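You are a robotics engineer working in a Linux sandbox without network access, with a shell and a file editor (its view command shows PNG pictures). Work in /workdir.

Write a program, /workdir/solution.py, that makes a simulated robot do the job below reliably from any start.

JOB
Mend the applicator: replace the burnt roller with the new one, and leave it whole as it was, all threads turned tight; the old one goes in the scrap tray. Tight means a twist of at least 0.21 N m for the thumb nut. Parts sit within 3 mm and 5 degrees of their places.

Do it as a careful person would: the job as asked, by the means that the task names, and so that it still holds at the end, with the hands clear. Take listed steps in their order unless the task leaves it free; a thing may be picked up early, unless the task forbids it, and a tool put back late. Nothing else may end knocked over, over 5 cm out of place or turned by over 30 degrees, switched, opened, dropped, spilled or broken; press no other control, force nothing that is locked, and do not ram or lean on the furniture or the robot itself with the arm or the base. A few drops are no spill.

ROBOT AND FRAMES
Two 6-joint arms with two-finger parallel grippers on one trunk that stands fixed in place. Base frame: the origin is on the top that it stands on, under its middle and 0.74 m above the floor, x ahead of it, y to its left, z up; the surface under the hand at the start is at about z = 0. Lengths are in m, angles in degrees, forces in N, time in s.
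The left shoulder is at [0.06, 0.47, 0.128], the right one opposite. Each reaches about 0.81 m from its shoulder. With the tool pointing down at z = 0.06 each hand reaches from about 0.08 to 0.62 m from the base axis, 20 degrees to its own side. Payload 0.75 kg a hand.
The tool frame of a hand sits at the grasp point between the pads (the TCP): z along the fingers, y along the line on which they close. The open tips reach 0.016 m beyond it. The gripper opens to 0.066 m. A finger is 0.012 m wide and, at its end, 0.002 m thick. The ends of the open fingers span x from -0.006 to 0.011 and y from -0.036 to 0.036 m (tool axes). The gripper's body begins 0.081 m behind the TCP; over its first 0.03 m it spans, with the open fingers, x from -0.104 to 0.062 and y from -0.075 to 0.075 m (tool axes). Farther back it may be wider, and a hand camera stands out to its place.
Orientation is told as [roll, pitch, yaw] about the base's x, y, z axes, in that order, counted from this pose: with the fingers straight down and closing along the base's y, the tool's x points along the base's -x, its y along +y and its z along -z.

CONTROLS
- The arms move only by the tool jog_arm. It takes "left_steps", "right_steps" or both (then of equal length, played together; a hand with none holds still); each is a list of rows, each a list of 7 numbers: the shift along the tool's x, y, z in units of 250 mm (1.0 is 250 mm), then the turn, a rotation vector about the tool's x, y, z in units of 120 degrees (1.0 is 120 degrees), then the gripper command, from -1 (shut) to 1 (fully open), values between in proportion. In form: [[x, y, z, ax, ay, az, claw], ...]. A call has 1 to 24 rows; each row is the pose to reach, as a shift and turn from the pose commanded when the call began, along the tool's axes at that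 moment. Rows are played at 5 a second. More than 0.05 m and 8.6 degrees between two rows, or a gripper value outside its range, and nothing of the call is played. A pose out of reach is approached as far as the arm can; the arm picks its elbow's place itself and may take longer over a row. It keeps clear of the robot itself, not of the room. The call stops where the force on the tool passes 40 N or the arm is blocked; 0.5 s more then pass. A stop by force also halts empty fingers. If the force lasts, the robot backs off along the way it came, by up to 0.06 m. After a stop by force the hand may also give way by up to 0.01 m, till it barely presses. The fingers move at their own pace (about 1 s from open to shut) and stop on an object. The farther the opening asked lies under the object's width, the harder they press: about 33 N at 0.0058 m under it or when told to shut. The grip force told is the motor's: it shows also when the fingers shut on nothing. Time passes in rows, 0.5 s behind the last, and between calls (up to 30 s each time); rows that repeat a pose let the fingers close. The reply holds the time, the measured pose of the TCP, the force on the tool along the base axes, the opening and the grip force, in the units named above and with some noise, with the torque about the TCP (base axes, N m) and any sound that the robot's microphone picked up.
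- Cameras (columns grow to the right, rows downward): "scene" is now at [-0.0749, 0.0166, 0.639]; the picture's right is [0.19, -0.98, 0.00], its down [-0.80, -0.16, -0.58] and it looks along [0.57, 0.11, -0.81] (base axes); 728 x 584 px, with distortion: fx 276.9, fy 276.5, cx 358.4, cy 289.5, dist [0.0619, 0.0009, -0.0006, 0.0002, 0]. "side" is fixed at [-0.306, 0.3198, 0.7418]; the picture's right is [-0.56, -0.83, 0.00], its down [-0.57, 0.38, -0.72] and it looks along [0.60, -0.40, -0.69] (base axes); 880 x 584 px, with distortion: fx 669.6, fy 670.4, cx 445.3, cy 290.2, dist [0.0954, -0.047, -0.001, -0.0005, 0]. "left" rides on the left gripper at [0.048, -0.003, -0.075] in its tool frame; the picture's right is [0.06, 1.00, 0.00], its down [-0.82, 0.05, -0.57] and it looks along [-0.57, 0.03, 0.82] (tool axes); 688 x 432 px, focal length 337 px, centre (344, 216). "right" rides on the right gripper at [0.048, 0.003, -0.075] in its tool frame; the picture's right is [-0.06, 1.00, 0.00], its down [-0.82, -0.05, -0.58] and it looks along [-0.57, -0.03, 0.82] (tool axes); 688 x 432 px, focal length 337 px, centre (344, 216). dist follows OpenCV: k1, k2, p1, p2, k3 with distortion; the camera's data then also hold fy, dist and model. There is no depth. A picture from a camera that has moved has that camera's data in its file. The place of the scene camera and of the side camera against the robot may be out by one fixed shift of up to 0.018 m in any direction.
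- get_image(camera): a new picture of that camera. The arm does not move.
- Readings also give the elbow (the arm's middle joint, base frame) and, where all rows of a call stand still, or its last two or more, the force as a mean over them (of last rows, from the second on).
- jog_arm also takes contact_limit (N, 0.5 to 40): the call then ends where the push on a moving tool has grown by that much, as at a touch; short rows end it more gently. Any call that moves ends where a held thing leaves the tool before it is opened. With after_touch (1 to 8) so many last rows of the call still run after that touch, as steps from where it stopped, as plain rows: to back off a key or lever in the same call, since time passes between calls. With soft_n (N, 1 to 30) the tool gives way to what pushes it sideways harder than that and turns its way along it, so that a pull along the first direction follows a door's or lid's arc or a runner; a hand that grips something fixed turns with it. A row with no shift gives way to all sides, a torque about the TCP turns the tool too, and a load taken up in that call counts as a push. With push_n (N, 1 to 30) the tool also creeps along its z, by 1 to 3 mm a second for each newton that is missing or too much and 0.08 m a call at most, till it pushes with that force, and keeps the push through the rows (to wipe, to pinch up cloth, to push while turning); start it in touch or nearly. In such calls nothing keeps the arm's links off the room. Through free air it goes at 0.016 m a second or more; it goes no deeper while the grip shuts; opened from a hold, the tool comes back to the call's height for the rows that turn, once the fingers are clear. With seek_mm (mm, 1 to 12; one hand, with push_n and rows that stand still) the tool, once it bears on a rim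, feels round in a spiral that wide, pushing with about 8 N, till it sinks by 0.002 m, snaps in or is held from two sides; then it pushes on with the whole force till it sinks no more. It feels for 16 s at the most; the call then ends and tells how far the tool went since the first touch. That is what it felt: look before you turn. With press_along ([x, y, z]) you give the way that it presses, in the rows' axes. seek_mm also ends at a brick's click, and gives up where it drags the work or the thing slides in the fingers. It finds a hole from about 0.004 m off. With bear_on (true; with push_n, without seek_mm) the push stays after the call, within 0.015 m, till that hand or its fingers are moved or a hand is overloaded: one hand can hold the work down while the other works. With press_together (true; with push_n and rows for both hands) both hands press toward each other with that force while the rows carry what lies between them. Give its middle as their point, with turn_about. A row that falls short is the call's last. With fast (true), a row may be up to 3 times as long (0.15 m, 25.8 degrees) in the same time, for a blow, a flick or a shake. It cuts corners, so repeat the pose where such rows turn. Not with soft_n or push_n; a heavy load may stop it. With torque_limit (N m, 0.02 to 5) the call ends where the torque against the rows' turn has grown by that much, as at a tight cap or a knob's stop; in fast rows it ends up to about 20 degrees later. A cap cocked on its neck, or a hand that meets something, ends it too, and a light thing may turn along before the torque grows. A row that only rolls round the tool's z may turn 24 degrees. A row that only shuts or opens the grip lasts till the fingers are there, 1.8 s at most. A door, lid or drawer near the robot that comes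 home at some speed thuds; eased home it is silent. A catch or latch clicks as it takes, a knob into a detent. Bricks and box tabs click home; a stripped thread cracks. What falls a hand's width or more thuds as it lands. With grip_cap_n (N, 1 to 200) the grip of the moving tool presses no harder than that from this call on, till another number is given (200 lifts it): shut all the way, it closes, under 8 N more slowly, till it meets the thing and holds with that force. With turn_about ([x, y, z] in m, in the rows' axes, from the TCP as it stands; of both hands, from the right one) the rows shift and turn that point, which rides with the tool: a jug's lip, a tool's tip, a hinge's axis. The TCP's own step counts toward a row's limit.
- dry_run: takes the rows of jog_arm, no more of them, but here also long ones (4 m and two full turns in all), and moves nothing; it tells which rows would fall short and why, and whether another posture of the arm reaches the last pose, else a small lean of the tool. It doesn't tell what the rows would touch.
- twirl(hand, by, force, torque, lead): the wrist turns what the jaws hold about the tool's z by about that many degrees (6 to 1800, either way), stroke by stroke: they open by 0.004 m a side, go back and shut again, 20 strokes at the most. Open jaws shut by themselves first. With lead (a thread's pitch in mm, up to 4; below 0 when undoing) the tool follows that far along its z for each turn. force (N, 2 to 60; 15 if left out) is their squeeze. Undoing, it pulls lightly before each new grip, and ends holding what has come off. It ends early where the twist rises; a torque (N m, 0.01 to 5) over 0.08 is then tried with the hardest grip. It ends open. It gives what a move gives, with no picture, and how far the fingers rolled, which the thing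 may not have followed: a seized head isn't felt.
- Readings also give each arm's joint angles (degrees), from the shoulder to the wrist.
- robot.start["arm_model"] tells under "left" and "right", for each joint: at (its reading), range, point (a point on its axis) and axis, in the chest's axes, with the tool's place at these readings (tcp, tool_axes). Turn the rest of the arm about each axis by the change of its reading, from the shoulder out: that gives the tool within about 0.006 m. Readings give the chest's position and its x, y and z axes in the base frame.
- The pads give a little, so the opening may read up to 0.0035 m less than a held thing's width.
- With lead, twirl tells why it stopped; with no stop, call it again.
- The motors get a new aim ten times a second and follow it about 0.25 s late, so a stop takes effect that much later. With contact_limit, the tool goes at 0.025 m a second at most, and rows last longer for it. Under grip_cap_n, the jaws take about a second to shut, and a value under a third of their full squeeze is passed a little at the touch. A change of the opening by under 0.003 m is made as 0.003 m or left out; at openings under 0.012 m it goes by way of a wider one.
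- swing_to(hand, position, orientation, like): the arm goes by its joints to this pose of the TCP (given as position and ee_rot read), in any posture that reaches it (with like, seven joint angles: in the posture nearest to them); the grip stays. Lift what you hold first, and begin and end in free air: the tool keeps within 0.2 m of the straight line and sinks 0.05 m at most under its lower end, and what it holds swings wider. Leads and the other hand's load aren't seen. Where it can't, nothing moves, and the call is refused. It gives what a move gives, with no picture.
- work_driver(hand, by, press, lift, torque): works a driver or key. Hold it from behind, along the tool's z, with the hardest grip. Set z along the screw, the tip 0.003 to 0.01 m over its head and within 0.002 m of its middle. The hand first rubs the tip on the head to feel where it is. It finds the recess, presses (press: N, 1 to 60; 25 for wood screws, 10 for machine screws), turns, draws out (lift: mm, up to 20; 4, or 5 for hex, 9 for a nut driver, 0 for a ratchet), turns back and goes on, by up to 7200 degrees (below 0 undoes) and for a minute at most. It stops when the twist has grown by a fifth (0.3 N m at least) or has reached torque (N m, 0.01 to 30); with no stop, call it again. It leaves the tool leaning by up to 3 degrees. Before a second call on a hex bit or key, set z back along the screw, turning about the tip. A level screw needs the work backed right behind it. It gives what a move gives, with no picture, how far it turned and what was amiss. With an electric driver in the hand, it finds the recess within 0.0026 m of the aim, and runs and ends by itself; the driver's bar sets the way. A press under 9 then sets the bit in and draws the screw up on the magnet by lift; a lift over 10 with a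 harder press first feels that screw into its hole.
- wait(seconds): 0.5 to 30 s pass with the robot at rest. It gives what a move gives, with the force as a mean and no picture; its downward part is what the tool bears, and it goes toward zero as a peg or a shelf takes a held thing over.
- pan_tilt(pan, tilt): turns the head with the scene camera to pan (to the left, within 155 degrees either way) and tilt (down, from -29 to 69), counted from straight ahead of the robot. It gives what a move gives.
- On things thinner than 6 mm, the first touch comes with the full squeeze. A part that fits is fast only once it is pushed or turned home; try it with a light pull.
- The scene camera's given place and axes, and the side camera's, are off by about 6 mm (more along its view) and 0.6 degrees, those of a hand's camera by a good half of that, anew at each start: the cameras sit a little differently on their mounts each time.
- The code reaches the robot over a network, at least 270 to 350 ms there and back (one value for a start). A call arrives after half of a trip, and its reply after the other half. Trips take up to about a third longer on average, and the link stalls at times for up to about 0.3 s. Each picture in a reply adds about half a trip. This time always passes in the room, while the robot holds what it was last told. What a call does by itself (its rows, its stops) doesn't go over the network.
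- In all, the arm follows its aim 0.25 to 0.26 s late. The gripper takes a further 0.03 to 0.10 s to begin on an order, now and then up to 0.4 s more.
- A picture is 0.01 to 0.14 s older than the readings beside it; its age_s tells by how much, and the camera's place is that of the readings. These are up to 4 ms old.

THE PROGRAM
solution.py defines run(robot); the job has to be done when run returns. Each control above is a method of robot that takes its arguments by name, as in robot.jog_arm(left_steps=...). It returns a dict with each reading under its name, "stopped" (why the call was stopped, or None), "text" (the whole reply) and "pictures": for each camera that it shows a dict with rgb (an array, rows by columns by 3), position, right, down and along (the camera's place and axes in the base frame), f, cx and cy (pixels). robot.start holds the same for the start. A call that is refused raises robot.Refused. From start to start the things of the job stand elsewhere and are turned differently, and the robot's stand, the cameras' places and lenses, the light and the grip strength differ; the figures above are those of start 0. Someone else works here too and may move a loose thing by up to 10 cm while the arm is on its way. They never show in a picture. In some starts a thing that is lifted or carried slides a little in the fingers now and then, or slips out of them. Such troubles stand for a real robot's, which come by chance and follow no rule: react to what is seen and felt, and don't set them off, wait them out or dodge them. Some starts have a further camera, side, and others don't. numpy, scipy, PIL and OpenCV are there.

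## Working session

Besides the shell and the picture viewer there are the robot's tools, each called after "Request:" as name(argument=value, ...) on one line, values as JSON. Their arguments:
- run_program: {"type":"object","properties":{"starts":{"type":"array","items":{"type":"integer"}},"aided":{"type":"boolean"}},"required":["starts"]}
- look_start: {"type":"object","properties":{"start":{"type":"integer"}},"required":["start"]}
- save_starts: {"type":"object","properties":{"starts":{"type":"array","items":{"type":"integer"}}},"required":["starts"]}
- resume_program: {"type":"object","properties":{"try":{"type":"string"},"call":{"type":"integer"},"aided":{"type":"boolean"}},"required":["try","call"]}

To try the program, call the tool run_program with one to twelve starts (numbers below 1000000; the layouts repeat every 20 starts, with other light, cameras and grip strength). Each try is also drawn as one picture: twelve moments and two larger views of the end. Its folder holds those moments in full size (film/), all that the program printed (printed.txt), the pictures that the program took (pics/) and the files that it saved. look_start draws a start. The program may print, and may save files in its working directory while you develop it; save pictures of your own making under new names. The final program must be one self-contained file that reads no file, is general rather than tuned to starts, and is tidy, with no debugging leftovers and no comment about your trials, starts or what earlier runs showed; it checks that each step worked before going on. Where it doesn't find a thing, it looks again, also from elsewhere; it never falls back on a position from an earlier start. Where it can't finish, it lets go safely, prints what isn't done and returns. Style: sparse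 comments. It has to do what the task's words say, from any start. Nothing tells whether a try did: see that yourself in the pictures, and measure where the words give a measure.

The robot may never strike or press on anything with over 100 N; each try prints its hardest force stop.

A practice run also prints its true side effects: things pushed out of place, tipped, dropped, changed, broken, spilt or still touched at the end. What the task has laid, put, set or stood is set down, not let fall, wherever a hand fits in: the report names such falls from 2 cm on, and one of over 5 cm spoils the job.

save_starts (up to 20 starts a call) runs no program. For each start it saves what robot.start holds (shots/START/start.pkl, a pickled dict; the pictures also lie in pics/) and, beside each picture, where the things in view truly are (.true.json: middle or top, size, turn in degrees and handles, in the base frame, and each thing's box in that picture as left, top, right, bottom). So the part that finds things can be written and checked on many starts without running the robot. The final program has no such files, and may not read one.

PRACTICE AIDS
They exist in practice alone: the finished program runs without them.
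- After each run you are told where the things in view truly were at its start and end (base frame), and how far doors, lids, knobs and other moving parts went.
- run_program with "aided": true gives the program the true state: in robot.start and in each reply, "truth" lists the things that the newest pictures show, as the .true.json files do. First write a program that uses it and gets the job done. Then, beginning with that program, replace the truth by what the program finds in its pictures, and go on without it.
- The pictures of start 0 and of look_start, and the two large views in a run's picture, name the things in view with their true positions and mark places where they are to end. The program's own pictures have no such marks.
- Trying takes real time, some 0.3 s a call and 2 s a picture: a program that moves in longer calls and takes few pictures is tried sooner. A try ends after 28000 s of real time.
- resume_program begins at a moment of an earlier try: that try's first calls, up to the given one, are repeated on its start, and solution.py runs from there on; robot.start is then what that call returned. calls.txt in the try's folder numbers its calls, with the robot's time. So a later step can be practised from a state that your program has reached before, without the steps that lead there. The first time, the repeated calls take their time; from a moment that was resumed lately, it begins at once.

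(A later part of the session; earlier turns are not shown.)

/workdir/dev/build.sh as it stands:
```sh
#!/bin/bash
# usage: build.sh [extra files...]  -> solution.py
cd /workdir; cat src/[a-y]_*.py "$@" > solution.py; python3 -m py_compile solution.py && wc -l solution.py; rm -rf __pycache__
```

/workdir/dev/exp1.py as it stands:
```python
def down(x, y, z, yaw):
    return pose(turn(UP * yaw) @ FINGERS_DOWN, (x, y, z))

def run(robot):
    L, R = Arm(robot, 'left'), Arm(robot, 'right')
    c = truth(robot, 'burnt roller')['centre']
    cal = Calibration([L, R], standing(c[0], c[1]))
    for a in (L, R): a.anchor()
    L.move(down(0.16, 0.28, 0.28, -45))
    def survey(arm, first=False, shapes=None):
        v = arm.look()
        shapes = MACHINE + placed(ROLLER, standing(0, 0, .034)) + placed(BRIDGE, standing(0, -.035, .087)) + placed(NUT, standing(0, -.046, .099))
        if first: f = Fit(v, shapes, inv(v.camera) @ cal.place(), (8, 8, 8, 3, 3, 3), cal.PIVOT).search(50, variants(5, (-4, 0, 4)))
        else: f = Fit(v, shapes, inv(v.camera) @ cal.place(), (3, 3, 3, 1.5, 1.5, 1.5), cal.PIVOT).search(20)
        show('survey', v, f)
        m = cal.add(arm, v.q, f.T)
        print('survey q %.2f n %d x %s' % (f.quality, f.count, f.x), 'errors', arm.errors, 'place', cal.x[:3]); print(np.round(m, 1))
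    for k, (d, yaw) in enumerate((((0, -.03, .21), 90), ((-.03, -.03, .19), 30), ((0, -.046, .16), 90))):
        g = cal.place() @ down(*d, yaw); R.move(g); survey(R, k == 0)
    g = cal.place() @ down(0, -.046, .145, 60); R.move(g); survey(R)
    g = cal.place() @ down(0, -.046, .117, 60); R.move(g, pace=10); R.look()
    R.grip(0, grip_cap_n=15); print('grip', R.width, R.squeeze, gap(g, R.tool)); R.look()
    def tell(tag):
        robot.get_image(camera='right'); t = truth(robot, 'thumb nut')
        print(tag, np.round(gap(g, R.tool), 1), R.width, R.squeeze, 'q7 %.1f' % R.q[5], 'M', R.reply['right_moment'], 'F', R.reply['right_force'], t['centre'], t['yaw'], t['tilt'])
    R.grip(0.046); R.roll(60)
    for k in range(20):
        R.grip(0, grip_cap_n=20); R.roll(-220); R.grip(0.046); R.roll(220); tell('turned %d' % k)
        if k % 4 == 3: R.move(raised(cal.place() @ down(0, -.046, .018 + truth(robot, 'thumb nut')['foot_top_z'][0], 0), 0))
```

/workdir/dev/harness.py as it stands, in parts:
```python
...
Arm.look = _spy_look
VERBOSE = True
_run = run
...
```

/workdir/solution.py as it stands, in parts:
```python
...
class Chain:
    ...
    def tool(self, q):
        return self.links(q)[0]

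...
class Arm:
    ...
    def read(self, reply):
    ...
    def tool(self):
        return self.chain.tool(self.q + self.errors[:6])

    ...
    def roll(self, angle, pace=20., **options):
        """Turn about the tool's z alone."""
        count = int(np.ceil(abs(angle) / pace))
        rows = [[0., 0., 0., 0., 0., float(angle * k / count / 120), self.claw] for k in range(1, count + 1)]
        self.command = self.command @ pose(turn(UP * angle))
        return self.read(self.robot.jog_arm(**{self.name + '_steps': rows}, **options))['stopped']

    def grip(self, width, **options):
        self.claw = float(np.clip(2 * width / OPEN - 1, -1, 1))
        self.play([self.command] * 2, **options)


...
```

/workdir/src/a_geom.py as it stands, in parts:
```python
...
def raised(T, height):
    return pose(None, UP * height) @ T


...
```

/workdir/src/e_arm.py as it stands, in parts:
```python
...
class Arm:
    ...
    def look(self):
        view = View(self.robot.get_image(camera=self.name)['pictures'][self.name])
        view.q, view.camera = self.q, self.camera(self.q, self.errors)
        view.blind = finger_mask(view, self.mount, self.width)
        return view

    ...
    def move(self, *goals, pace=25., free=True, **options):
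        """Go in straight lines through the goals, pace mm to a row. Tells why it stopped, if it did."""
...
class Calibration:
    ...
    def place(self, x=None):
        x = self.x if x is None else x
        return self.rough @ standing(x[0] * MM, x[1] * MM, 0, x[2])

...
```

Request:
run_program(starts=[2], aided=true)

```text
start 2: the program ran to its end; ended at 247 s after 122 calls; force stops 0; side effects: none; picture: runs/013_start2/film.png
truly, at the start (base frame, m): new roller middle [0.325, -0.265, 0.026], turned 16.0 degrees; bearing bridge middle [0.28, -0.025, 0.093], turned -90.0 degrees; thumb nut middle [0.28, -0.036, 0.109], turned -90.0 degrees; burnt roller middle [0.28, 0.01, 0.06], turned -90.0 degrees; scrap tray top [0.159, 0.186, 0.004], turned -124.0 degrees; applicator leaflet middle [0.567, 0.093, 0.133], turned -91.0 degrees; scrap tray middle [0.159, 0.186, 0.015], turned -124.0 degrees
truly, at the end (base frame, m): new roller middle [0.325, -0.265, 0.026], turned 16.0 degrees; bearing bridge middle [0.28, -0.025, 0.093], turned -91.0 degrees; thumb nut middle [0.28, -0.036, 0.117], turned 17.0 degrees; burnt roller middle [0.28, 0.01, 0.06], turned -90.0 degrees; scrap tray top [0.159, 0.186, 0.004], turned -124.0 degrees; scrap tray middle [0.159, 0.186, 0.015], turned -124.0 degrees; applicator leaflet middle [0.567, 0.093, 0.133], turned -91.0 degrees
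 -0.2  -2.9  -0.4  -0.1 -59.5] 0.0465 0.1 q7 59.8 M [0.3, -0.21, 0.0] F [-5.9, -10.1, -1.0] [0.28, -0.036, 0.111] -154.0 0
turned 3 [ -0.5   0.1  -2.6  -0.3  -0.1 -59.2] 0.0462 0.1 q7 59.5 M [-0.27, 0.02, -0.01] F [2.4, 3.8, 4.1] [0.28, -0.036, 0.112] 67.0 0
turned 4 [  1.3   1.1   8.1   0.5  -0.  -59.3] 0.0456 0.0 q7 59.5 M [-0.23, 0.0, 0.0] F [5.0, 10.4, -0.1] [0.28, -0.036, 0.113] -70.0 0
turned 5 [  0.6   1.2   8.7   0.7  -0.2 -59.7] 0.0465 0.1 q7 60.1 M [-0.14, 0.04, 0.0] F [4.7, 7.5, -0.7] [0.28, -0.036, 0.114] 146.0 0
turned 6 [  0.6   0.5   8.6   0.7  -0.  -59.4] 0.0462 0.0 q7 59.7 M [0.28, -0.17, -0.04] F [-0.6, -2.1, -5.6] [0.28, -0.036, 0.114] 5.0 0
turned 7 [ -0.2   0.8   9.1   0.6   0.1 -59.2] 0.0462 0.1 q7 59.5 M [0.37, -0.18, 0.0] F [-2.2, -3.5, -6.0] [0.28, -0.036, 0.115] -135.0 0
turned 8 [  0.8   0.8   7.1   0.1  -0.2 -59.4] 0.0465 0.1 q7 59.7 M [-0.12, 0.07, 0.0] F [-3.9, -6.0, -0.5] [0.28, -0.036, 0.116] 85.0 0
turned 9 [  0.8   0.1   6.8  -0.2  -0.1 -59.4] 0.0462 0.1 q7 59.6 M [-0.07, 0.01, 0.06] F [-6.4, -13.0, -2.4] [0.28, -0.036, 0.117] -56.0 0
turned 10 [  0.9   0.3   6.8  -0.1  -0.2 -59.7] 0.0462 0.1 q7 60.0 M [-0.16, 0.07, -0.01] F [-1.1, -3.0, 1.9] [0.28, -0.036, 0.117] 164.0 0
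turned 11 [  1.1   0.9   6.9  -0.   -0.1 -59.6] 0.0465 0.1 q7 59.8 M [0.29, -0.17, -0.01] F [-8.3, -14.2, -3.9] [0.28, -0.036, 0.117] 24.0 0
turned 12 [ -2.   -2.    8.1  -0.5  -0.1 -59.5] 0.0456 0.1 q7 59.9 M [0.31, -0.2, 0.05] F [0.6, 2.6, -4.9] [0.28, -0.036, 0.117] -118.0 0
turned 13 [ -1.9  -1.6   8.4  -0.4  -0.  -59.3] 0.0465 0.0 q7 59.7 M [0.21, -0.13, 0.04] F [0.9, 3.6, -4.0] [0.28, -0.036, 0.117] 115.0 0
turned 14 [ -1.9  -1.3   9.4  -0.4   0.  -59.4] 0.0465 0.0 q7 59.8 M [-0.21, 0.01, 0.01] F [7.1, 14.6, 1.6] [0.28, -0.036, 0.117] -17.0 0
turned 15 [ -1.6  -1.8   9.6  -0.4   0.  -59.3] 0.0465 0.1 q7 59.6 M [-0.18, 0.0, 0.03] F [7.5, 13.6, 1.2] [0.28, -0.036, 0.117] -154.0 0
turned 16 [  1.6   1.3   7.9   0.3   0.1 -59.3] 0.0462 0.2 q7 59.4 M [-0.24, 0.05, 0.01] F [-2.2, -4.5, 0.7] [0.28, -0.036, 0.117] 65.0 0
turned 17 [  1.4   1.8   7.9   0.3  -0.  -59.4] 0.0456 0.1 q7 59.6 M [-0.24, 0.08, 0.03] F [-1.6, -2.0, 0.8] [0.28, -0.036, 0.117] -68.0 0
turned 18 [  1.5   1.6   7.9   0.3   0.1 -59.4] 0.0462 0.1 q7 59.6 M [-0.32, 0.1, 0.04] F [-2.0, -3.4, 1.6] [0.28, -0.036, 0.117] 152.0 0
turned 19 [  1.9   1.6   8.2   0.3  -0.  -59.5] 0.0462 0.2 q7 59.7 M [-0.27, 0.03, -0.03] F [-0.9, -1.8, 1.6] [0.28, -0.036, 0.117] 17.0 0
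calls 122 pictures 26 cpu 2
```

```bash
cd /workdir && grep turned runs/013_start2/printed.txt | cut -c1-220 | head -8
```

```text
turned 0 [  0.2  -0.3  -2.   -0.2  -0.1 -59.4] 0.0465 0.1 q7 59.6 M [-0.17, 0.03, 0.0] F [0.4, 2.8, 3.6] [0.28, -0.036, 0.11] 130.0 0
turned 1 [ -0.6  -0.3  -2.4  -0.3  -0.  -59.4] 0.0465 0.0 q7 59.7 M [0.35, -0.17, -0.01] F [-6.0, -9.8, -1.4] [0.28, -0.036, 0.111] -7.0 0
turned 2 [ -0.3  -0.2  -2.9  -0.4  -0.1 -59.5] 0.0465 0.1 q7 59.8 M [0.3, -0.21, 0.0] F [-5.9, -10.1, -1.0] [0.28, -0.036, 0.111] -154.0 0
turned 3 [ -0.5   0.1  -2.6  -0.3  -0.1 -59.2] 0.0462 0.1 q7 59.5 M [-0.27, 0.02, -0.01] F [2.4, 3.8, 4.1] [0.28, -0.036, 0.112] 67.0 0
turned 4 [  1.3   1.1   8.1   0.5  -0.  -59.3] 0.0456 0.0 q7 59.5 M [-0.23, 0.0, 0.0] F [5.0, 10.4, -0.1] [0.28, -0.036, 0.113] -70.0 0
turned 5 [  0.6   1.2   8.7   0.7  -0.2 -59.7] 0.0465 0.1 q7 60.1 M [-0.14, 0.04, 0.0] F [4.7, 7.5, -0.7] [0.28, -0.036, 0.114] 146.0 0
turned 6 [  0.6   0.5   8.6   0.7  -0.  -59.4] 0.0462 0.0 q7 59.7 M [0.28, -0.17, -0.04] F [-0.6, -2.1, -5.6] [0.28, -0.036, 0.114] 5.0 0
turned 7 [ -0.2   0.8   9.1   0.6   0.1 -59.2] 0.0462 0.1 q7 59.5 M [0.37, -0.18, 0.0] F [-2.2, -3.5, -6.0] [0.28, -0.036, 0.115] -135.0 0
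```

```bash
cd /workdir && python3 - <<'EOF'
s=open('dev/exp1.py').read()
s=s[:s.index("    R.grip(0.046); R.roll(60)")]+'''    R.grip(0.046); R.roll(-100)
    def steps(n, a):
        out = []
        for k in range(n):
            R.roll(a); out.append((round(R.q[5], 1), round(float(R.tool[:3, 2] @ R.reply['right_moment']), 2)))
        print(' '.join('%.0f:%.2f' % o for o in out))
    R.grip(0, grip_cap_n=200); tell('grip')
    steps(8, -1); steps(10, -5); tell('loose')
    steps(20, 3); tell('back')
    steps(20, 1); tell('more')
    R.grip(0.046); R.roll(-60)
    for f in (4, 8, 15, 25, 200):
        R.grip(0, grip_cap_n=f); steps(8, 2); tell('cap %d' % f); R.grip(0.046)
'''
open('dev/exp1.py','w').write(s)
EOF
dev/build.sh dev/exp1.py dev/harness.py; sed -i 's/^VERBOSE = True/VERBOSE = False/' solution.py
```

```text
693 solution.py
```

Request:
run_program(starts=[2,8], aided=true)

```text
start 2: the program ran to its end; ended at 165 s after 137 calls; force stops 0; side effects: none; picture: runs/014_start2/film.png
truly, at the start (base frame, m): new roller middle [0.325, -0.265, 0.026], turned 16.0 degrees; bearing bridge middle [0.28, -0.025, 0.093], turned -90.0 degrees; thumb nut middle [0.28, -0.036, 0.109], turned -90.0 degrees; burnt roller middle [0.28, 0.01, 0.06], turned -90.0 degrees; scrap tray top [0.159, 0.186, 0.004], turned -124.0 degrees; applicator leaflet middle [0.567, 0.093, 0.133], turned -91.0 degrees; scrap tray middle [0.159, 0.186, 0.015], turned -124.0 degrees
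truly, at the end (base frame, m): new roller middle [0.325, -0.265, 0.026], turned 16.0 degrees; bearing bridge middle [0.28, -0.025, 0.093], turned -90.0 degrees; thumb nut middle [0.28, -0.036, 0.109], turned -105.0 degrees; burnt roller middle [0.28, 0.01, 0.06], turned -90.0 degrees; scrap tray top [0.159, 0.186, 0.004], turned -124.0 degrees; scrap tray middle [0.159, 0.186, 0.015], turned -124.0 degrees; applicator leaflet middle [0.567, 0.093, 0.133], turned -91.0 degrees
  0.06  -0.012 -0.032 -0.183  0.048] place [1.415 0.265 0.172]
[[ 0.5 -0.8  0.7 -0.3 -0.  -0.6]
 [-0.2  0.2 -0.8 -0.3 -0.3  0.4]
 [ 0.5  0.7 -0.7  0.7 -0.1  0.3]
 [-0.7 -0.   0.8  0.1  0.6 -0.1]]
grip 0.0316 12.3 [-0.156  0.056 -0.733  0.185  0.019 -0.084]
grip [-0.3  0.7 -1.5 -0.  -0.2 99.8] 0.0307 32.9 q7 -99.5 M [0.18, 0.04, -0.06] F [2.9, 3.4, 5.5] [0.28, -0.036, 0.109] -90.0 0
-100:0.05 -102:0.06 -102:0.05 -103:0.05 -104:0.08 -105:0.05 -106:0.08 -107:0.03
-112:0.04 -117:0.07 -122:0.08 -127:0.08 -132:0.06 -137:0.04 -142:0.08 -147:0.06 -152:0.08 -157:0.06
loose [ -0.1   0.5  -1.5  -0.2  -0.1 157.5] 0.0304 33.5 q7 -157.2 M [0.36, -0.13, -0.06] F [0.1, -2.9, 6.1] [0.28, -0.036, 0.109] -34.0 0
-155:-0.13 -152:-0.08 -149:-0.08 -146:-0.05 -143:-0.07 -140:-0.08 -137:-0.09 -134:-0.10 -131:-0.07 -128:-0.10 -125:-0.08 -122:-0.05 -119:-0.08 -116:-0.11 -113:-0.09 -110:-0.05 -107:-0.07 -104:-0.05 -101:-0.14 -99:-0.23
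back [-0.1  0.7 -1.7 -0.  -0.2 99.1] 0.0304 32.4 q7 -98.8 M [-0.26, 0.01, 0.23] F [3.1, 6.1, 3.0] [0.28, -0.036, 0.109] -93.0 0
-98:-0.35 -97:-0.36 -96:-0.40 -95:-0.39 -95:-0.45 -94:-0.51 -93:-0.55 -92:-0.58 -91:-0.60 -90:-0.61 -89:-0.65 -88:-0.64 -87:-0.52 -86:-0.55 -85:-0.53 -84:-0.54 -83:-0.53 -82:-0.50 -81:-0.49 -80:-0.46
more [ 1.5 -0.5 -2.1 -0.3 -0.3 79.9] 0.031 32.5 q7 -79.6 M [0.34, -0.05, 0.46] F [-2.1, -7.3, 1.5] [0.28, -0.036, 0.109] -103.0 0
-136:-0.07 -134:-0.08 -132:-0.09 -130:-0.01 -128:-0.05 -126:-0.01 -124:-0.06 -122:-0.02
cap 4 [ -2.7   0.3  -2.6   0.1   0.3 122.4] 0.031 3.2 q7 -121.9 M [0.11, 0.02, 0.02] F [-3.9, -6.7, 0.1] [0.28, -0.036, 0.109] -103.0 0
-121:-0.17 -118:-0.20 -116:-0.17 -114:-0.22 -113:-0.19 -110:-0.21 -108:-0.17 -106:-0.17
cap 8 [ -4.4   1.5  -2.5   0.4   0.2 107.1] 0.0316 10.7 q7 -106.5 M [-0.32, 0.13, 0.17] F [-3.5, -3.9, -0.1] [0.28, -0.036, 0.109] -103.0 0
-104:-0.11 -103:-0.18 -101:-0.18 -98:-0.16 -96:-0.13 -94:-0.07 -92:-0.10 -91:-0.27
cap 15 [-4.8  3.1 -2.1  0.4 -0.  91.3] 0.0307 13.5 q7 -90.6 M [-0.3, 0.14, 0.27] F [-3.5, -1.3, 0.3] [0.28, -0.036, 0.109] -103.0 0
-89:-0.40 -88:-0.52 -86:-0.54 -84:-0.56 -82:-0.54 -79:-0.53 -78:-0.51 -76:-0.58
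cap 25 [-6.5  6.5 -2.5  0.8 -0.5 76.7] 0.0313 25.3 q7 -75.7 M [-0.34, 0.13, 0.58] F [-3.7, 2.2, 0.8] [0.28, -0.036, 0.109] -104.0 0
-73:-0.39 -71:-0.35 -69:-0.25 -67:-0.21 -64:-0.13 -63:-0.16 -61:-0.27 -60:-0.42
cap 200 [-0.3  1.1 -2.6  0.1 -0.1 59.9] 0.0304 32.5 q7 -59.6 M [-0.14, -0.02, 0.42] F [1.2, 1.6, 2.3] [0.28, -0.036, 0.109] -105.0 0
calls 137 pictures 15 cpu 2

start 8: the program ran to its end; ended at 161 s after 137 calls; force stops 0; side effects: none; picture: runs/014_start8/film.png
truly, at the start (base frame, m): new roller middle [0.209, -0.2, 0.026], turned 129.0 degrees; bearing bridge middle [0.28, -0.075, 0.093], turned -90.0 degrees; thumb nut middle [0.28, -0.086, 0.109], turned -90.0 degrees; burnt roller middle [0.28, -0.04, 0.06], turned -90.0 degrees; scrap tray top [0.255, 0.204, 0.004], turned -77.0 degrees; scrap tray middle [0.255, 0.204, 0.015], turned -77.0 degrees; applicator leaflet middle [0.539, 0.036, 0.133], turned -70.0 degrees
truly, at the end (base frame, m): new roller middle [0.209, -0.2, 0.026], turned 129.0 degrees; bearing bridge middle [0.28, -0.075, 0.093], turned -90.0 degrees; thumb nut middle [0.28, -0.086, 0.109], turned -104.0 degrees; burnt roller middle [0.28, -0.04, 0.06], turned -90.0 degrees; scrap tray top [0.255, 0.204, 0.004], turned -77.0 degrees; applicator leaflet middle [0.539, 0.036, 0.133], turned -70.0 degrees; scrap tray middle [0.255, 0.204, 0.015], turned -77.0 degrees
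3  0.057  0.026 -0.295 -0.187  0.046] place [1.246 1.457 0.309]
[[ 0.4 -0.8  0.5 -0.  -0.5 -0.3]
 [-0.4  0.2 -0.7 -0.5 -0.1  0.4]
 [ 0.2  0.6 -0.1  0.8  0.3 -0.1]
 [-0.2  0.1  0.3 -0.2  0.3  0. ]]
grip 0.0316 12.9 [-0.294 -0.741 -2.008 -0.363  0.255 -0.13 ]
grip [ 0.5  0.5 -1.9  0.1  0.1 99.8] 0.0305 32.2 q7 -102.4 M [0.14, 0.01, 0.03] F [2.3, 4.6, 4.5] [0.28, -0.086, 0.109] -90.0 0
-103:0.11 -104:0.09 -105:0.08 -106:0.08 -107:0.07 -108:0.08 -109:0.09 -110:0.07
-115:0.11 -120:0.10 -125:0.10 -130:0.10 -135:0.09 -140:0.09 -145:0.11 -150:0.08 -155:0.06 -160:0.07
loose [  0.5   0.8  -1.8  -0.   -0.  157. ] 0.0304 33.1 q7 -159.6 M [0.23, 0.01, -0.07] F [-1.2, -2.9, 2.9] [0.28, -0.086, 0.109] -34.0 0
-157:0.00 -155:-0.06 -152:-0.01 -149:-0.03 -146:-0.06 -143:-0.02 -140:-0.06 -137:-0.03 -134:-0.05 -131:-0.08 -128:-0.05 -125:-0.04 -122:-0.09 -119:-0.04 -116:-0.04 -113:-0.00 -110:-0.05 -106:-0.02 -104:-0.12 -102:-0.25
back [ 0.7  0.5 -2.  -0.1  0.  99. ] 0.0303 33.0 q7 -101.5 M [-0.08, 0.12, 0.25] F [4.0, 5.9, 8.7] [0.28, -0.086, 0.109] -93.0 0
-101:-0.30 -100:-0.32 -99:-0.38 -98:-0.44 -97:-0.46 -96:-0.49 -95:-0.52 -94:-0.49 -94:-0.52 -93:-0.56 -92:-0.54 -91:-0.57 -90:-0.56 -89:-0.55 -88:-0.58 -87:-0.51 -86:-0.49 -84:-0.46 -84:-0.45 -81:-0.12
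more [ 2.8 -1.6 -2.5 -0.5  0.  78.2] 0.0306 32.6 q7 -80.9 M [0.26, -0.07, 0.12] F [2.4, 1.3, 3.2] [0.28, -0.086, 0.109] -102.0 0
-139:-0.09 -137:-0.10 -135:-0.07 -133:-0.03 -131:-0.09 -129:-0.08 -127:-0.08 -125:-0.12
cap 4 [ -0.9   0.5  -2.8   0.2   0.2 122.3] 0.031 3.1 q7 -124.9 M [0.1, -0.12, 0.12] F [-2.1, -2.6, -0.6] [0.28, -0.086, 0.109] -102.0 0
-124:-0.22 -122:-0.26 -119:-0.14 -117:-0.16 -115:-0.18 -113:-0.14 -111:-0.11 -109:-0.12
cap 8 [  0.1   0.7  -2.9  -0.1   0.1 106.6] 0.0318 8.3 q7 -109.1 M [-0.2, 0.1, 0.12] F [2.5, 5.0, 2.9] [0.28, -0.086, 0.109] -102.0 0
-107:-0.15 -105:-0.18 -103:-0.15 -101:-0.11 -99:-0.08 -97:-0.13 -95:-0.19 -94:-0.28
cap 15 [-2.8  2.1 -2.9  0.1  0.1 91.5] 0.0307 13.5 q7 -93.6 M [-0.24, 0.11, 0.28] F [-1.6, 0.5, 0.4] [0.28, -0.086, 0.109] -102.0 0
-92:-0.40 -90:-0.52 -88:-0.45 -86:-0.47 -84:-0.48 -82:-0.40 -80:-0.30 -77:-0.16
cap 25 [ 2.8 -2.2 -2.7 -0.5  0.1 74.4] 0.0307 23.3 q7 -77.1 M [0.29, -0.1, 0.16] F [0.8, -1.2, 1.8] [0.28, -0.086, 0.109] -103.0 0
-76:-0.40 -74:-0.42 -72:-0.34 -70:-0.40 -68:-0.49 -66:-0.45 -64:-0.38 -62:-0.34
cap 200 [ 4.5 -6.7 -2.8 -1.3  0.6 59. ] 0.0289 32.7 q7 -61.9 M [0.19, -0.05, 0.34] F [-1.1, -12.5, 2.5] [0.28, -0.086, 0.109] -104.0 0
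calls 137 pictures 15 cpu 2
```

```bash
cd /workdir && for s in 2 8; do tail -n +15 runs/014_start$s/printed.txt | cut -c1-260; done
```

```text
grip 0.0316 12.3 [-0.156  0.056 -0.733  0.185  0.019 -0.084]
grip [-0.3  0.7 -1.5 -0.  -0.2 99.8] 0.0307 32.9 q7 -99.5 M [0.18, 0.04, -0.06] F [2.9, 3.4, 5.5] [0.28, -0.036, 0.109] -90.0 0
-100:0.05 -102:0.06 -102:0.05 -103:0.05 -104:0.08 -105:0.05 -106:0.08 -107:0.03
-112:0.04 -117:0.07 -122:0.08 -127:0.08 -132:0.06 -137:0.04 -142:0.08 -147:0.06 -152:0.08 -157:0.06
loose [ -0.1   0.5  -1.5  -0.2  -0.1 157.5] 0.0304 33.5 q7 -157.2 M [0.36, -0.13, -0.06] F [0.1, -2.9, 6.1] [0.28, -0.036, 0.109] -34.0 0
-155:-0.13 -152:-0.08 -149:-0.08 -146:-0.05 -143:-0.07 -140:-0.08 -137:-0.09 -134:-0.10 -131:-0.07 -128:-0.10 -125:-0.08 -122:-0.05 -119:-0.08 -116:-0.11 -113:-0.09 -110:-0.05 -107:-0.07 -104:-0.05 -101:-0.14 -99:-0.23
back [-0.1  0.7 -1.7 -0.  -0.2 99.1] 0.0304 32.4 q7 -98.8 M [-0.26, 0.01, 0.23] F [3.1, 6.1, 3.0] [0.28, -0.036, 0.109] -93.0 0
-98:-0.35 -97:-0.36 -96:-0.40 -95:-0.39 -95:-0.45 -94:-0.51 -93:-0.55 -92:-0.58 -91:-0.60 -90:-0.61 -89:-0.65 -88:-0.64 -87:-0.52 -86:-0.55 -85:-0.53 -84:-0.54 -83:-0.53 -82:-0.50 -81:-0.49 -80:-0.46
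more [ 1.5 -0.5 -2.1 -0.3 -0.3 79.9] 0.031 32.5 q7 -79.6 M [0.34, -0.05, 0.46] F [-2.1, -7.3, 1.5] [0.28, -0.036, 0.109] -103.0 0
-136:-0.07 -134:-0.08 -132:-0.09 -130:-0.01 -128:-0.05 -126:-0.01 -124:-0.06 -122:-0.02
cap 4 [ -2.7   0.3  -2.6   0.1   0.3 122.4] 0.031 3.2 q7 -121.9 M [0.11, 0.02, 0.02] F [-3.9, -6.7, 0.1] [0.28, -0.036, 0.109] -103.0 0
-121:-0.17 -118:-0.20 -116:-0.17 -114:-0.22 -113:-0.19 -110:-0.21 -108:-0.17 -106:-0.17
cap 8 [ -4.4   1.5  -2.5   0.4   0.2 107.1] 0.0316 10.7 q7 -106.5 M [-0.32, 0.13, 0.17] F [-3.5, -3.9, -0.1] [0.28, -0.036, 0.109] -103.0 0
-104:-0.11 -103:-0.18 -101:-0.18 -98:-0.16 -96:-0.13 -94:-0.07 -92:-0.10 -91:-0.27
cap 15 [-4.8  3.1 -2.1  0.4 -0.  91.3] 0.0307 13.5 q7 -90.6 M [-0.3, 0.14, 0.27] F [-3.5, -1.3, 0.3] [0.28, -0.036, 0.109] -103.0 0
-89:-0.40 -88:-0.52 -86:-0.54 -84:-0.56 -82:-0.54 -79:-0.53 -78:-0.51 -76:-0.58
cap 25 [-6.5  6.5 -2.5  0.8 -0.5 76.7] 0.0313 25.3 q7 -75.7 M [-0.34, 0.13, 0.58] F [-3.7, 2.2, 0.8] [0.28, -0.036, 0.109] -104.0 0
-73:-0.39 -71:-0.35 -69:-0.25 -67:-0.21 -64:-0.13 -63:-0.16 -61:-0.27 -60:-0.42
cap 200 [-0.3  1.1 -2.6  0.1 -0.1 59.9] 0.0304 32.5 q7 -59.6 M [-0.14, -0.02, 0.42] F [1.2, 1.6, 2.3] [0.28, -0.036, 0.109] -105.0 0
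calls 137 pictures 15 cpu 2
grip 0.0316 12.9 [-0.294 -0.741 -2.008 -0.363  0.255 -0.13 ]
grip [ 0.5  0.5 -1.9  0.1  0.1 99.8] 0.0305 32.2 q7 -102.4 M [0.14, 0.01, 0.03] F [2.3, 4.6, 4.5] [0.28, -0.086, 0.109] -90.0 0
-103:0.11 -104:0.09 -105:0.08 -106:0.08 -107:0.07 -108:0.08 -109:0.09 -110:0.07
-115:0.11 -120:0.10 -125:0.10 -130:0.10 -135:0.09 -140:0.09 -145:0.11 -150:0.08 -155:0.06 -160:0.07
loose [  0.5   0.8  -1.8  -0.   -0.  157. ] 0.0304 33.1 q7 -159.6 M [0.23, 0.01, -0.07] F [-1.2, -2.9, 2.9] [0.28, -0.086, 0.109] -34.0 0
-157:0.00 -155:-0.06 -152:-0.01 -149:-0.03 -146:-0.06 -143:-0.02 -140:-0.06 -137:-0.03 -134:-0.05 -131:-0.08 -128:-0.05 -125:-0.04 -122:-0.09 -119:-0.04 -116:-0.04 -113:-0.00 -110:-0.05 -106:-0.02 -104:-0.12 -102:-0.25
back [ 0.7  0.5 -2.  -0.1  0.  99. ] 0.0303 33.0 q7 -101.5 M [-0.08, 0.12, 0.25] F [4.0, 5.9, 8.7] [0.28, -0.086, 0.109] -93.0 0
-101:-0.30 -100:-0.32 -99:-0.38 -98:-0.44 -97:-0.46 -96:-0.49 -95:-0.52 -94:-0.49 -94:-0.52 -93:-0.56 -92:-0.54 -91:-0.57 -90:-0.56 -89:-0.55 -88:-0.58 -87:-0.51 -86:-0.49 -84:-0.46 -84:-0.45 -81:-0.12
more [ 2.8 -1.6 -2.5 -0.5  0.  78.2] 0.0306 32.6 q7 -80.9 M [0.26, -0.07, 0.12] F [2.4, 1.3, 3.2] [0.28, -0.086, 0.109] -102.0 0
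-139:-0.09 -137:-0.10 -135:-0.07 -133:-0.03 -131:-0.09 -129:-0.08 -127:-0.08 -125:-0.12
cap 4 [ -0.9   0.5  -2.8   0.2   0.2 122.3] 0.031 3.1 q7 -124.9 M [0.1, -0.12, 0.12] F [-2.1, -2.6, -0.6] [0.28, -0.086, 0.109] -102.0 0
-124:-0.22 -122:-0.26 -119:-0.14 -117:-0.16 -115:-0.18 -113:-0.14 -111:-0.11 -109:-0.12
cap 8 [  0.1   0.7  -2.9  -0.1   0.1 106.6] 0.0318 8.3 q7 -109.1 M [-0.2, 0.1, 0.12] F [2.5, 5.0, 2.9] [0.28, -0.086, 0.109] -102.0 0
-107:-0.15 -105:-0.18 -103:-0.15 -101:-0.11 -99:-0.08 -97:-0.13 -95:-0.19 -94:-0.28
cap 15 [-2.8  2.1 -2.9  0.1  0.1 91.5] 0.0307 13.5 q7 -93.6 M [-0.24, 0.11, 0.28] F [-1.6, 0.5, 0.4] [0.28, -0.086, 0.109] -102.0 0
-92:-0.40 -90:-0.52 -88:-0.45 -86:-0.47 -84:-0.48 -82:-0.40 -80:-0.30 -77:-0.16
cap 25 [ 2.8 -2.2 -2.7 -0.5  0.1 74.4] 0.0307 23.3 q7 -77.1 M [0.29, -0.1, 0.16] F [0.8, -1.2, 1.8] [0.28, -0.086, 0.109] -103.0 0
-76:-0.40 -74:-0.42 -72:-0.34 -70:-0.40 -68:-0.49 -66:-0.45 -64:-0.38 -62:-0.34
cap 200 [ 4.5 -6.7 -2.8 -1.3  0.6 59. ] 0.0289 32.7 q7 -61.9 M [0.19, -0.05, 0.34] F [-1.1, -12.5, 2.5] [0.28, -0.086, 0.109] -104.0 0
calls 137 pictures 15 cpu 2
```

```bash
cd /workdir && python3 - <<'EOF'
s=open('dev/exp1.py').read()
s=s[:s.index("    R.grip(0.046); R.roll(-100)")]+'''    R.grip(0.046); R.roll(60)
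    for k in range(11):
        R.grip(0, grip_cap_n=20); R.roll(-220); R.grip(0.046); R.roll(220)
        if k % 4 == 3 or k == 10: R.move(cal.place() @ down(0, -.046, .117 + min(.008, .00076 * (k + 1)), 0))
    R.roll(-90); R.grip(0, grip_cap_n=20); tell('grip')
    A = cal.place()
    def orbit(z):
        for d, yaw in (((0, -.03, z), 90), ((-.02, -.03, z - .01), 10), ((0, -.03, z), 180), ((0.0, -0.08, z - .02), 90)):
            R.move(A @ down(*d, yaw)); R.look()
    def carry(spot, z):
        R.move(raised(R.tool, .005), free=False); print(R.reply['right_force']); R.move(raised(R.tool, .025)); R.look(); R.move(raised(R.tool, .05)); R.look()
        R.move(down(*spot, .18, 90), down(*spot, z + .03, 90)); R.look()
        R.move(down(*spot, z - .002, 90), pace=8, free=False); print('down', R.tool[2, 3], R.reply['right_force']); R.look()
        R.grip(.066); R.look(); R.move(down(*spot, z + .04, 90)); R.look(); R.move(down(*spot, z + .1, 90)); R.look(); R.move(down(*spot, .18, 90)); R.look()
    carry((.15, -.2), .018)
    orbit(.16)
    R.move(A @ down(0, -.035, .14, 90)); R.move(A @ down(0, -.0375, .1045, 90), pace=10); R.grip(0, grip_cap_n=25); R.look(); print('bridge', R.width)
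    carry((.22, -.22), .0175)
    orbit(.16)
    R.move(A @ down(0, 0, .13, 0)); R.move(A @ down(.0025, 0, .073, 0), pace=10); R.look(); R.grip(0, grip_cap_n=25); R.look(); print('roller', R.width)
    carry((.15, -.3), .039)
    orbit(.16); orbit(.13)
'''
open('dev/exp1.py','w').write(s)
EOF
dev/build.sh dev/exp1.py dev/harness.py; python3 - <<'EOF'
import json
for s in range(20):
    import glob
    t=json.load(open(glob.glob(f'/workdir/shots/{s}/pics/*scene*.true.json')[0]))['things']
    d={x['name']:x for x in t if 'centre' in x}
    print(s,*[f"{k}: {d[k]['centre'][:2]} {d[k]['yaw'] if k in('scrap tray','applicator leaflet') else ''}" for k in ('burnt roller','new roller','scrap tray','applicator leaflet') if k in d], len(glob.glob(f'/workdir/shots/{s}/pics/*side.png')))
EOF
```

```text
702 solution.py
0 burnt roller: [0.28, -0.04]  new roller: [0.334, -0.236]  scrap tray: [0.153, 0.215] -104.0 applicator leaflet: [0.5, 0.078] -79.0 1
1 burnt roller: [0.28, -0.04]  new roller: [0.19, -0.222]  scrap tray: [0.198, 0.196] -82.0 applicator leaflet: [0.455, -0.173] -93.0 1
2 burnt roller: [0.28, 0.01]  new roller: [0.325, -0.265]  scrap tray: [0.159, 0.186] -124.0 applicator leaflet: [0.567, 0.093] -91.0 1
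3 burnt roller: [0.18, -0.04]  new roller: [0.298, -0.224]  scrap tray: [0.228, 0.222] -122.0 applicator leaflet: [0.472, -0.036] -92.0 1
4 burnt roller: [0.28, 0.01]  new roller: [0.384, -0.148]  scrap tray: [0.167, 0.286] -117.0 applicator leaflet: [0.593, -0.004] -97.0 1
5 burnt roller: [0.33, 0.06]  new roller: [0.223, -0.028]  scrap tray: [0.327, 0.338] -75.0 applicator leaflet: [0.623, 0.088] -82.0 1
6 burnt roller: [0.28, -0.04]  new roller: [0.264, -0.206]  scrap tray: [0.241, 0.249] -101.0 applicator leaflet: [0.473, 0.037] -91.0 1
7 burnt roller: [0.23, 0.01]  new roller: [0.112, -0.057]  scrap tray: [0.171, 0.282] -105.0 applicator leaflet: [0.448, -0.089] -80.0 1
8 burnt roller: [0.28, -0.04]  new roller: [0.209, -0.2]  scrap tray: [0.255, 0.204] -77.0 applicator leaflet: [0.539, 0.036] -70.0 1
9 burnt roller: [0.23, -0.04]  new roller: [0.339, 0.062]  scrap tray: [0.32, 0.237] -119.0 applicator leaflet: [0.542, 0.085] -94.0 1
10 burnt roller: [0.28, 0.01]  new roller: [0.097, -0.004]  scrap tray: [0.34, 0.311] -77.0 applicator leaflet: [0.562, 0.008] -86.0 1
11 burnt roller: [0.23, -0.04]  new roller: [0.349, -0.231]  scrap tray: [0.206, 0.249] -76.0 applicator leaflet: [0.469, 0.041] -95.0 1
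12 burnt roller: [0.28, -0.04]  new roller: [0.124, -0.061]  scrap tray: [0.285, 0.223] -98.0 applicator leaflet: [0.545, 0.016] -97.0 1
13 burnt roller: [0.28, -0.04]  new roller: [0.038, -0.13]  scrap tray: [0.356, 0.253] -67.0 applicator leaflet: [0.559, -0.139] -83.0 1
14 burnt roller: [0.28, -0.04]  new roller: [0.259, -0.234]  scrap tray: [0.287, 0.258] -87.0 applicator leaflet: [0.484, 0.01] -84.0 1
15 burnt roller: [0.33, 0.01]  new roller: [0.133, -0.158]  scrap tray: [0.387, 0.28] -101.0 applicator leaflet: [0.601, 0.14] -86.0 1
16 burnt roller: [0.33, 0.01]  new roller: [0.411, -0.178]  scrap tray: [0.194, 0.188] -101.0 applicator leaflet: [0.612, 0.072] -104.0 1
17 burnt roller: [0.28, 0.01]  new roller: [0.403, 0.047]  scrap tray: [0.356, 0.294] -88.0 applicator leaflet: [0.59, -0.011] -88.0 1
18 burnt roller: [0.28, -0.04]  new roller: [0.317, -0.299]  scrap tray: [0.309, 0.255] -122.0 applicator leaflet: [0.56, 0.031] -106.0 1
19 burnt roller: [0.28, -0.04]  new roller: [0.313, -0.234]  scrap tray: [0.256, 0.21] -87.0 applicator leaflet: [0.585, 0.003] -100.0 1
```

Request:
run_program(starts=[2,4,16], aided=true)

```text
start 2: the program crashed; ended at 253 s after 129 calls; force stops 1, the hardest at 50 N; side effects: none; picture: runs/015_start2/film.png
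truly, at the start (base frame, m): new roller middle [0.325, -0.265, 0.026], turned 16.0 degrees; bearing bridge middle [0.28, -0.025, 0.093], turned -90.0 degrees; thumb nut middle [0.28, -0.036, 0.109], turned -90.0 degrees; burnt roller middle [0.28, 0.01, 0.06], turned -90.0 degrees; scrap tray top [0.159, 0.186, 0.004], turned -124.0 degrees; applicator leaflet middle [0.567, 0.093, 0.133], turned -91.0 degrees; scrap tray middle [0.159, 0.186, 0.015], turned -124.0 degrees
truly, at the end (base frame, m): new roller middle [0.325, -0.265, 0.026], turned 16.0 degrees; bearing bridge middle [0.28, -0.025, 0.093], turned -90.0 degrees; thumb nut middle [0.147, -0.195, 0.01], turned 165.0 degrees; burnt roller middle [0.28, 0.01, 0.06], turned -90.0 degrees; scrap tray top [0.159, 0.186, 0.004], turned -124.0 degrees; scrap tray middle [0.159, 0.186, 0.015], turned -124.0 degrees; applicator leaflet middle [0.567, 0.093, 0.133], turned -91.0 degrees
 -1.2  0.1  0.2  0.3] F [10.3, 21.1, 4.4] w 66.0
   #120 right move to [282. -20. 160.] miss [-0.1  0.7 -0.6 -0.3  0.1 -0.1] F [-3.2, -6.4, -0.4] w 66.0
   #122 right move to [282. -70. 140.] miss [ 0.2  0.4 -0.6 -0.2 -0.1  0.1] F [8.0, 15.9, 1.9] w 66.0
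   #124 right move to [282.  10. 130.] miss [-0.3 -0.9  0.1  0.3 -0.   0.1] F [-9.6, -22.2, -6.1] w 66.0
   #125 jog_arm {} -> stopped in row 7 (right hand): the force on the tool passed its limit at 50 N (the readings are from after the stop); the commanded pose is now the measured one | time: 247.9 / right joints allow a turn about the tool's z of: [110.0, -230.0] / stops so far: 1, the hardest at 50 N / stopped in row 7 (right hand): the force on the tool passed its limit at 50 N (the readings are from after the stop); the commanded pose is now the measured one
   #125 right move to [284.  10.  73.] miss [-3.1 -0.6 43.8  2.5 -0.8 -0.1] F [-8.4, -17.4, -6.1] w 66.0
roller 0.0
calls 128 pictures 34 cpu 3
Traceback (most recent call last):
  File "solution.py", line 699, in run
    try: _run(Spy(robot))
         ~~~~^^^^^^^^^^^^
  File "solution.py", line 649, in run
    carry((.15, -.3), .039)
    ~~~~~^^^^^^^^^^^^^^^^^^
  File "solution.py", line 639, in carry
    R.move(raised(R.tool, .005), free=False); print(R.reply['right_force']); R.move(raised(R.tool, .025)); R.look(); R.move(raised(R.tool, .05)); R.look()
    ~~~~~~^^^^^^^^^^^^^^^^^^^^^^^^^^^^^^^^^^
  File "solution.py", line 685, in _spy_move
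    q0 = self.q; r = _move(self, *goals, **kw)
                     ~~~~~^^^^^^^^^^^^^^^^^^^^
  File "solution.py", line 540, in move
    stopped = self.play(commands[k:k + 24], **options)['stopped']
              ~~~~~~~~~^^^^^^^^^^^^^^^^^^^^^^^^^^^^^^^
  File "solution.py", line 513, in play
    reply = self.read(self.robot.jog_arm(**{self.name + '_steps': rows}, **options))
                      ~~~~~~~~~~~~~~~~~~^^^^^^^^^^^^^^^^^^^^^^^^^^^^^^^^^^^^^^^^^^^
  File "solution.py", line 662, in call
    r = getattr(s.r, name)(**kw); STATE['n'] += 1
Refused: row 1 steps farther than a row can; nothing moved

start 4: the program crashed; ended at 249 s after 136 calls; force stops 1, the hardest at 40 N; side effects: none; picture: runs/015_start4/film.png
truly, at the start (base frame, m): new roller middle [0.384, -0.148, 0.026], turned 155.0 degrees; bearing bridge middle [0.28, -0.025, 0.093], turned -90.0 degrees; thumb nut middle [0.28, -0.036, 0.109], turned -90.0 degrees; burnt roller middle [0.28, 0.01, 0.06], turned -90.0 degrees; scrap tray top [0.167, 0.286, 0.004], turned -117.0 degrees; applicator leaflet middle [0.593, -0.004, 0.133], turned -97.0 degrees; scrap tray middle [0.167, 0.286, 0.015], turned -117.0 degrees
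truly, at the end (base frame, m): new roller middle [0.384, -0.148, 0.026], turned 155.0 degrees; bearing bridge middle [0.223, -0.213, 0.006], turned -90.0 degrees; thumb nut middle [0.153, -0.197, 0.01], turned 148.0 degrees; burnt roller middle [0.28, 0.01, 0.06], turned 3.0 degrees; scrap tray top [0.167, 0.286, 0.004], turned -117.0 degrees; scrap tray middle [0.167, 0.286, 0.015], turned -117.0 degrees; applicator leaflet middle [0.593, -0.004, 0.133], turned -97.0 degrees
8 -0.1] F [3.6, 12.9, 18.8] w 65.0
roller 0.0358
   #129 right move to [280.   8.  78.] miss [-0.6 -0.7 -3.8 -0.3  0.1  0.1] F [4.9, 13.3, -5.7] w 35.8
[4.9, 13.3, -5.7]
   #130 right move to [279.   7.  99.] miss [ -0.9   0.3 -10.6  -0.5   0.6   0.1] F [1.4, 6.6, -13.8] w 35.7
   #132 right move to [278.   8. 139.] miss [-1.6  0.8 -8.3 -0.7  0.4  0.2] F [-0.8, 3.7, -12.3] w 34.7
   #134 jog_arm {} -> stopped in row 3 (right hand): the force on the tool passed its limit at 40 N (the readings are from after the stop); the commanded pose is now the measured one | time: 248.4 / right joints allow a turn about the tool's z of: [110.0, -230.0] / stops so far: 1, the hardest at 40 N / stopped in row 3 (right hand): the force on the tool passed its limit at 40 N (the readings are from after the stop); the commanded pose is now the measured one
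   #134 right move to [ 150. -300.   69.] miss [123.1 303.3  68.    0.5   0.7 -86.7] F [-6.9, -16.0, -3.7] w 21.8
calls 135 pictures 37 cpu 3
Traceback (most recent call last):
  File "solution.py", line 699, in run
    try: _run(Spy(robot))
         ~~~~^^^^^^^^^^^^
  File "solution.py", line 649, in run
    carry((.15, -.3), .039)
    ~~~~~^^^^^^^^^^^^^^^^^^
  File "solution.py", line 641, in carry
    R.move(down(*spot, z - .002, 90), pace=8, free=False); print('down', R.tool[2, 3], R.reply['right_force']); R.look()
    ~~~~~~^^^^^^^^^^^^^^^^^^^^^^^^^^^^^^^^^^^^^^^^^^^^^^^
  File "solution.py", line 685, in _spy_move
    q0 = self.q; r = _move(self, *goals, **kw)
                     ~~~~~^^^^^^^^^^^^^^^^^^^^
  File "solution.py", line 540, in move
    stopped = self.play(commands[k:k + 24], **options)['stopped']
              ~~~~~~~~~^^^^^^^^^^^^^^^^^^^^^^^^^^^^^^^
  File "solution.py", line 513, in play
    reply = self.read(self.robot.jog_arm(**{self.name + '_steps': rows}, **options))
                      ~~~~~~~~~~~~~~~~~~^^^^^^^^^^^^^^^^^^^^^^^^^^^^^^^^^^^^^^^^^^^
  File "solution.py", line 662, in call
    r = getattr(s.r, name)(**kw); STATE['n'] += 1
Refused: row 1 steps farther than a row can; nothing moved

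start 16: the program crashed; ended at 200 s after 105 calls; force stops 2, the hardest at 46 N; side effects: glue bridge is still touched; picture: runs/015_start16/film.png
truly, at the start (base frame, m): new roller middle [0.411, -0.178, 0.026], turned -147.0 degrees; bearing bridge middle [0.33, -0.025, 0.093], turned -90.0 degrees; thumb nut middle [0.33, -0.036, 0.109], turned -90.0 degrees; burnt roller middle [0.33, 0.01, 0.06], turned -90.0 degrees; scrap tray top [0.194, 0.188, 0.004], turned -101.0 degrees; scrap tray middle [0.194, 0.188, 0.015], turned -101.0 degrees; applicator leaflet middle [0.612, 0.072, 0.133], turned -104.0 degrees
truly, at the end (base frame, m): new roller middle [0.411, -0.178, 0.026], turned -147.0 degrees; bearing bridge middle [0.33, -0.025, 0.096], turned -90.0 degrees; thumb nut middle [0.154, -0.201, 0.01], turned 76.0 degrees; burnt roller middle [0.33, 0.01, 0.06], turned -90.0 degrees; scrap tray top [0.194, 0.188, 0.004], turned -101.0 degrees; scrap tray middle [0.194, 0.188, 0.015], turned -101.0 degrees; applicator leaflet middle [0.612, 0.072, 0.133], turned -104.0 degrees
topped in row 2 (right hand): the force on the tool passed its limit at 42 N (the readings are from after the stop); the commanded pose is now the measured one
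   #99 right move to [327. -27. 126.] miss [  0.6  -0.3 -21.3  -0.3   0.4   0. ] F [2.3, 4.7, 3.4] w 25.8
   #101 right move to [327. -28. 155.] miss [ -0.5  -0.2 -44.2  -2.4   1.7  -0.1] F [-10.0, -17.2, -6.6] w 25.8
   #103 jog_arm {} -> stopped in row 3 (right hand): the force on the tool passed its limit at 46 N (the readings are from after the stop); the commanded pose is now the measured one | time: 198.9 / right joints allow a turn about the tool's z of: [200.0, -140.0] / stops so far: 2, the hardest at 46 N / stopped in row 3 (right hand): the force on the tool passed its limit at 46 N (the readings are from after the stop); the commanded pose is now the measured one
   #103 right move to [ 220. -220.   48.] miss [107.6 178.9  56.6  -3.1   1.5  -0.6] F [-17.6, -34.2, -3.7] w 25.8
calls 104 pictures 23 cpu 3
Traceback (most recent call last):
  File "solution.py", line 699, in run
    try: _run(Spy(robot))
         ~~~~^^^^^^^^^^^^
  File "solution.py", line 646, in run
    carry((.22, -.22), .0175)
    ~~~~~^^^^^^^^^^^^^^^^^^^^
  File "solution.py", line 641, in carry
    R.move(down(*spot, z - .002, 90), pace=8, free=False); print('down', R.tool[2, 3], R.reply['right_force']); R.look()
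    ~~~~~~^^^^^^^^^^^^^^^^^^^^^^^^^^^^^^^^^^^^^^^^^^^^^^^
  File "solution.py", line 685, in _spy_move
    q0 = self.q; r = _move(self, *goals, **kw)
                     ~~~~~^^^^^^^^^^^^^^^^^^^^
  File "solution.py", line 540, in move
    stopped = self.play(commands[k:k + 24], **options)['stopped']
              ~~~~~~~~~^^^^^^^^^^^^^^^^^^^^^^^^^^^^^^^
  File "solution.py", line 513, in play
    reply = self.read(self.robot.jog_arm(**{self.name + '_steps': rows}, **options))
                      ~~~~~~~~~~~~~~~~~~^^^^^^^^^^^^^^^^^^^^^^^^^^^^^^^^^^^^^^^^^^^
  File "solution.py", line 662, in call
    r = getattr(s.r, name)(**kw); STATE['n'] += 1
Refused: row 1 steps farther than a row can; nothing moved
```

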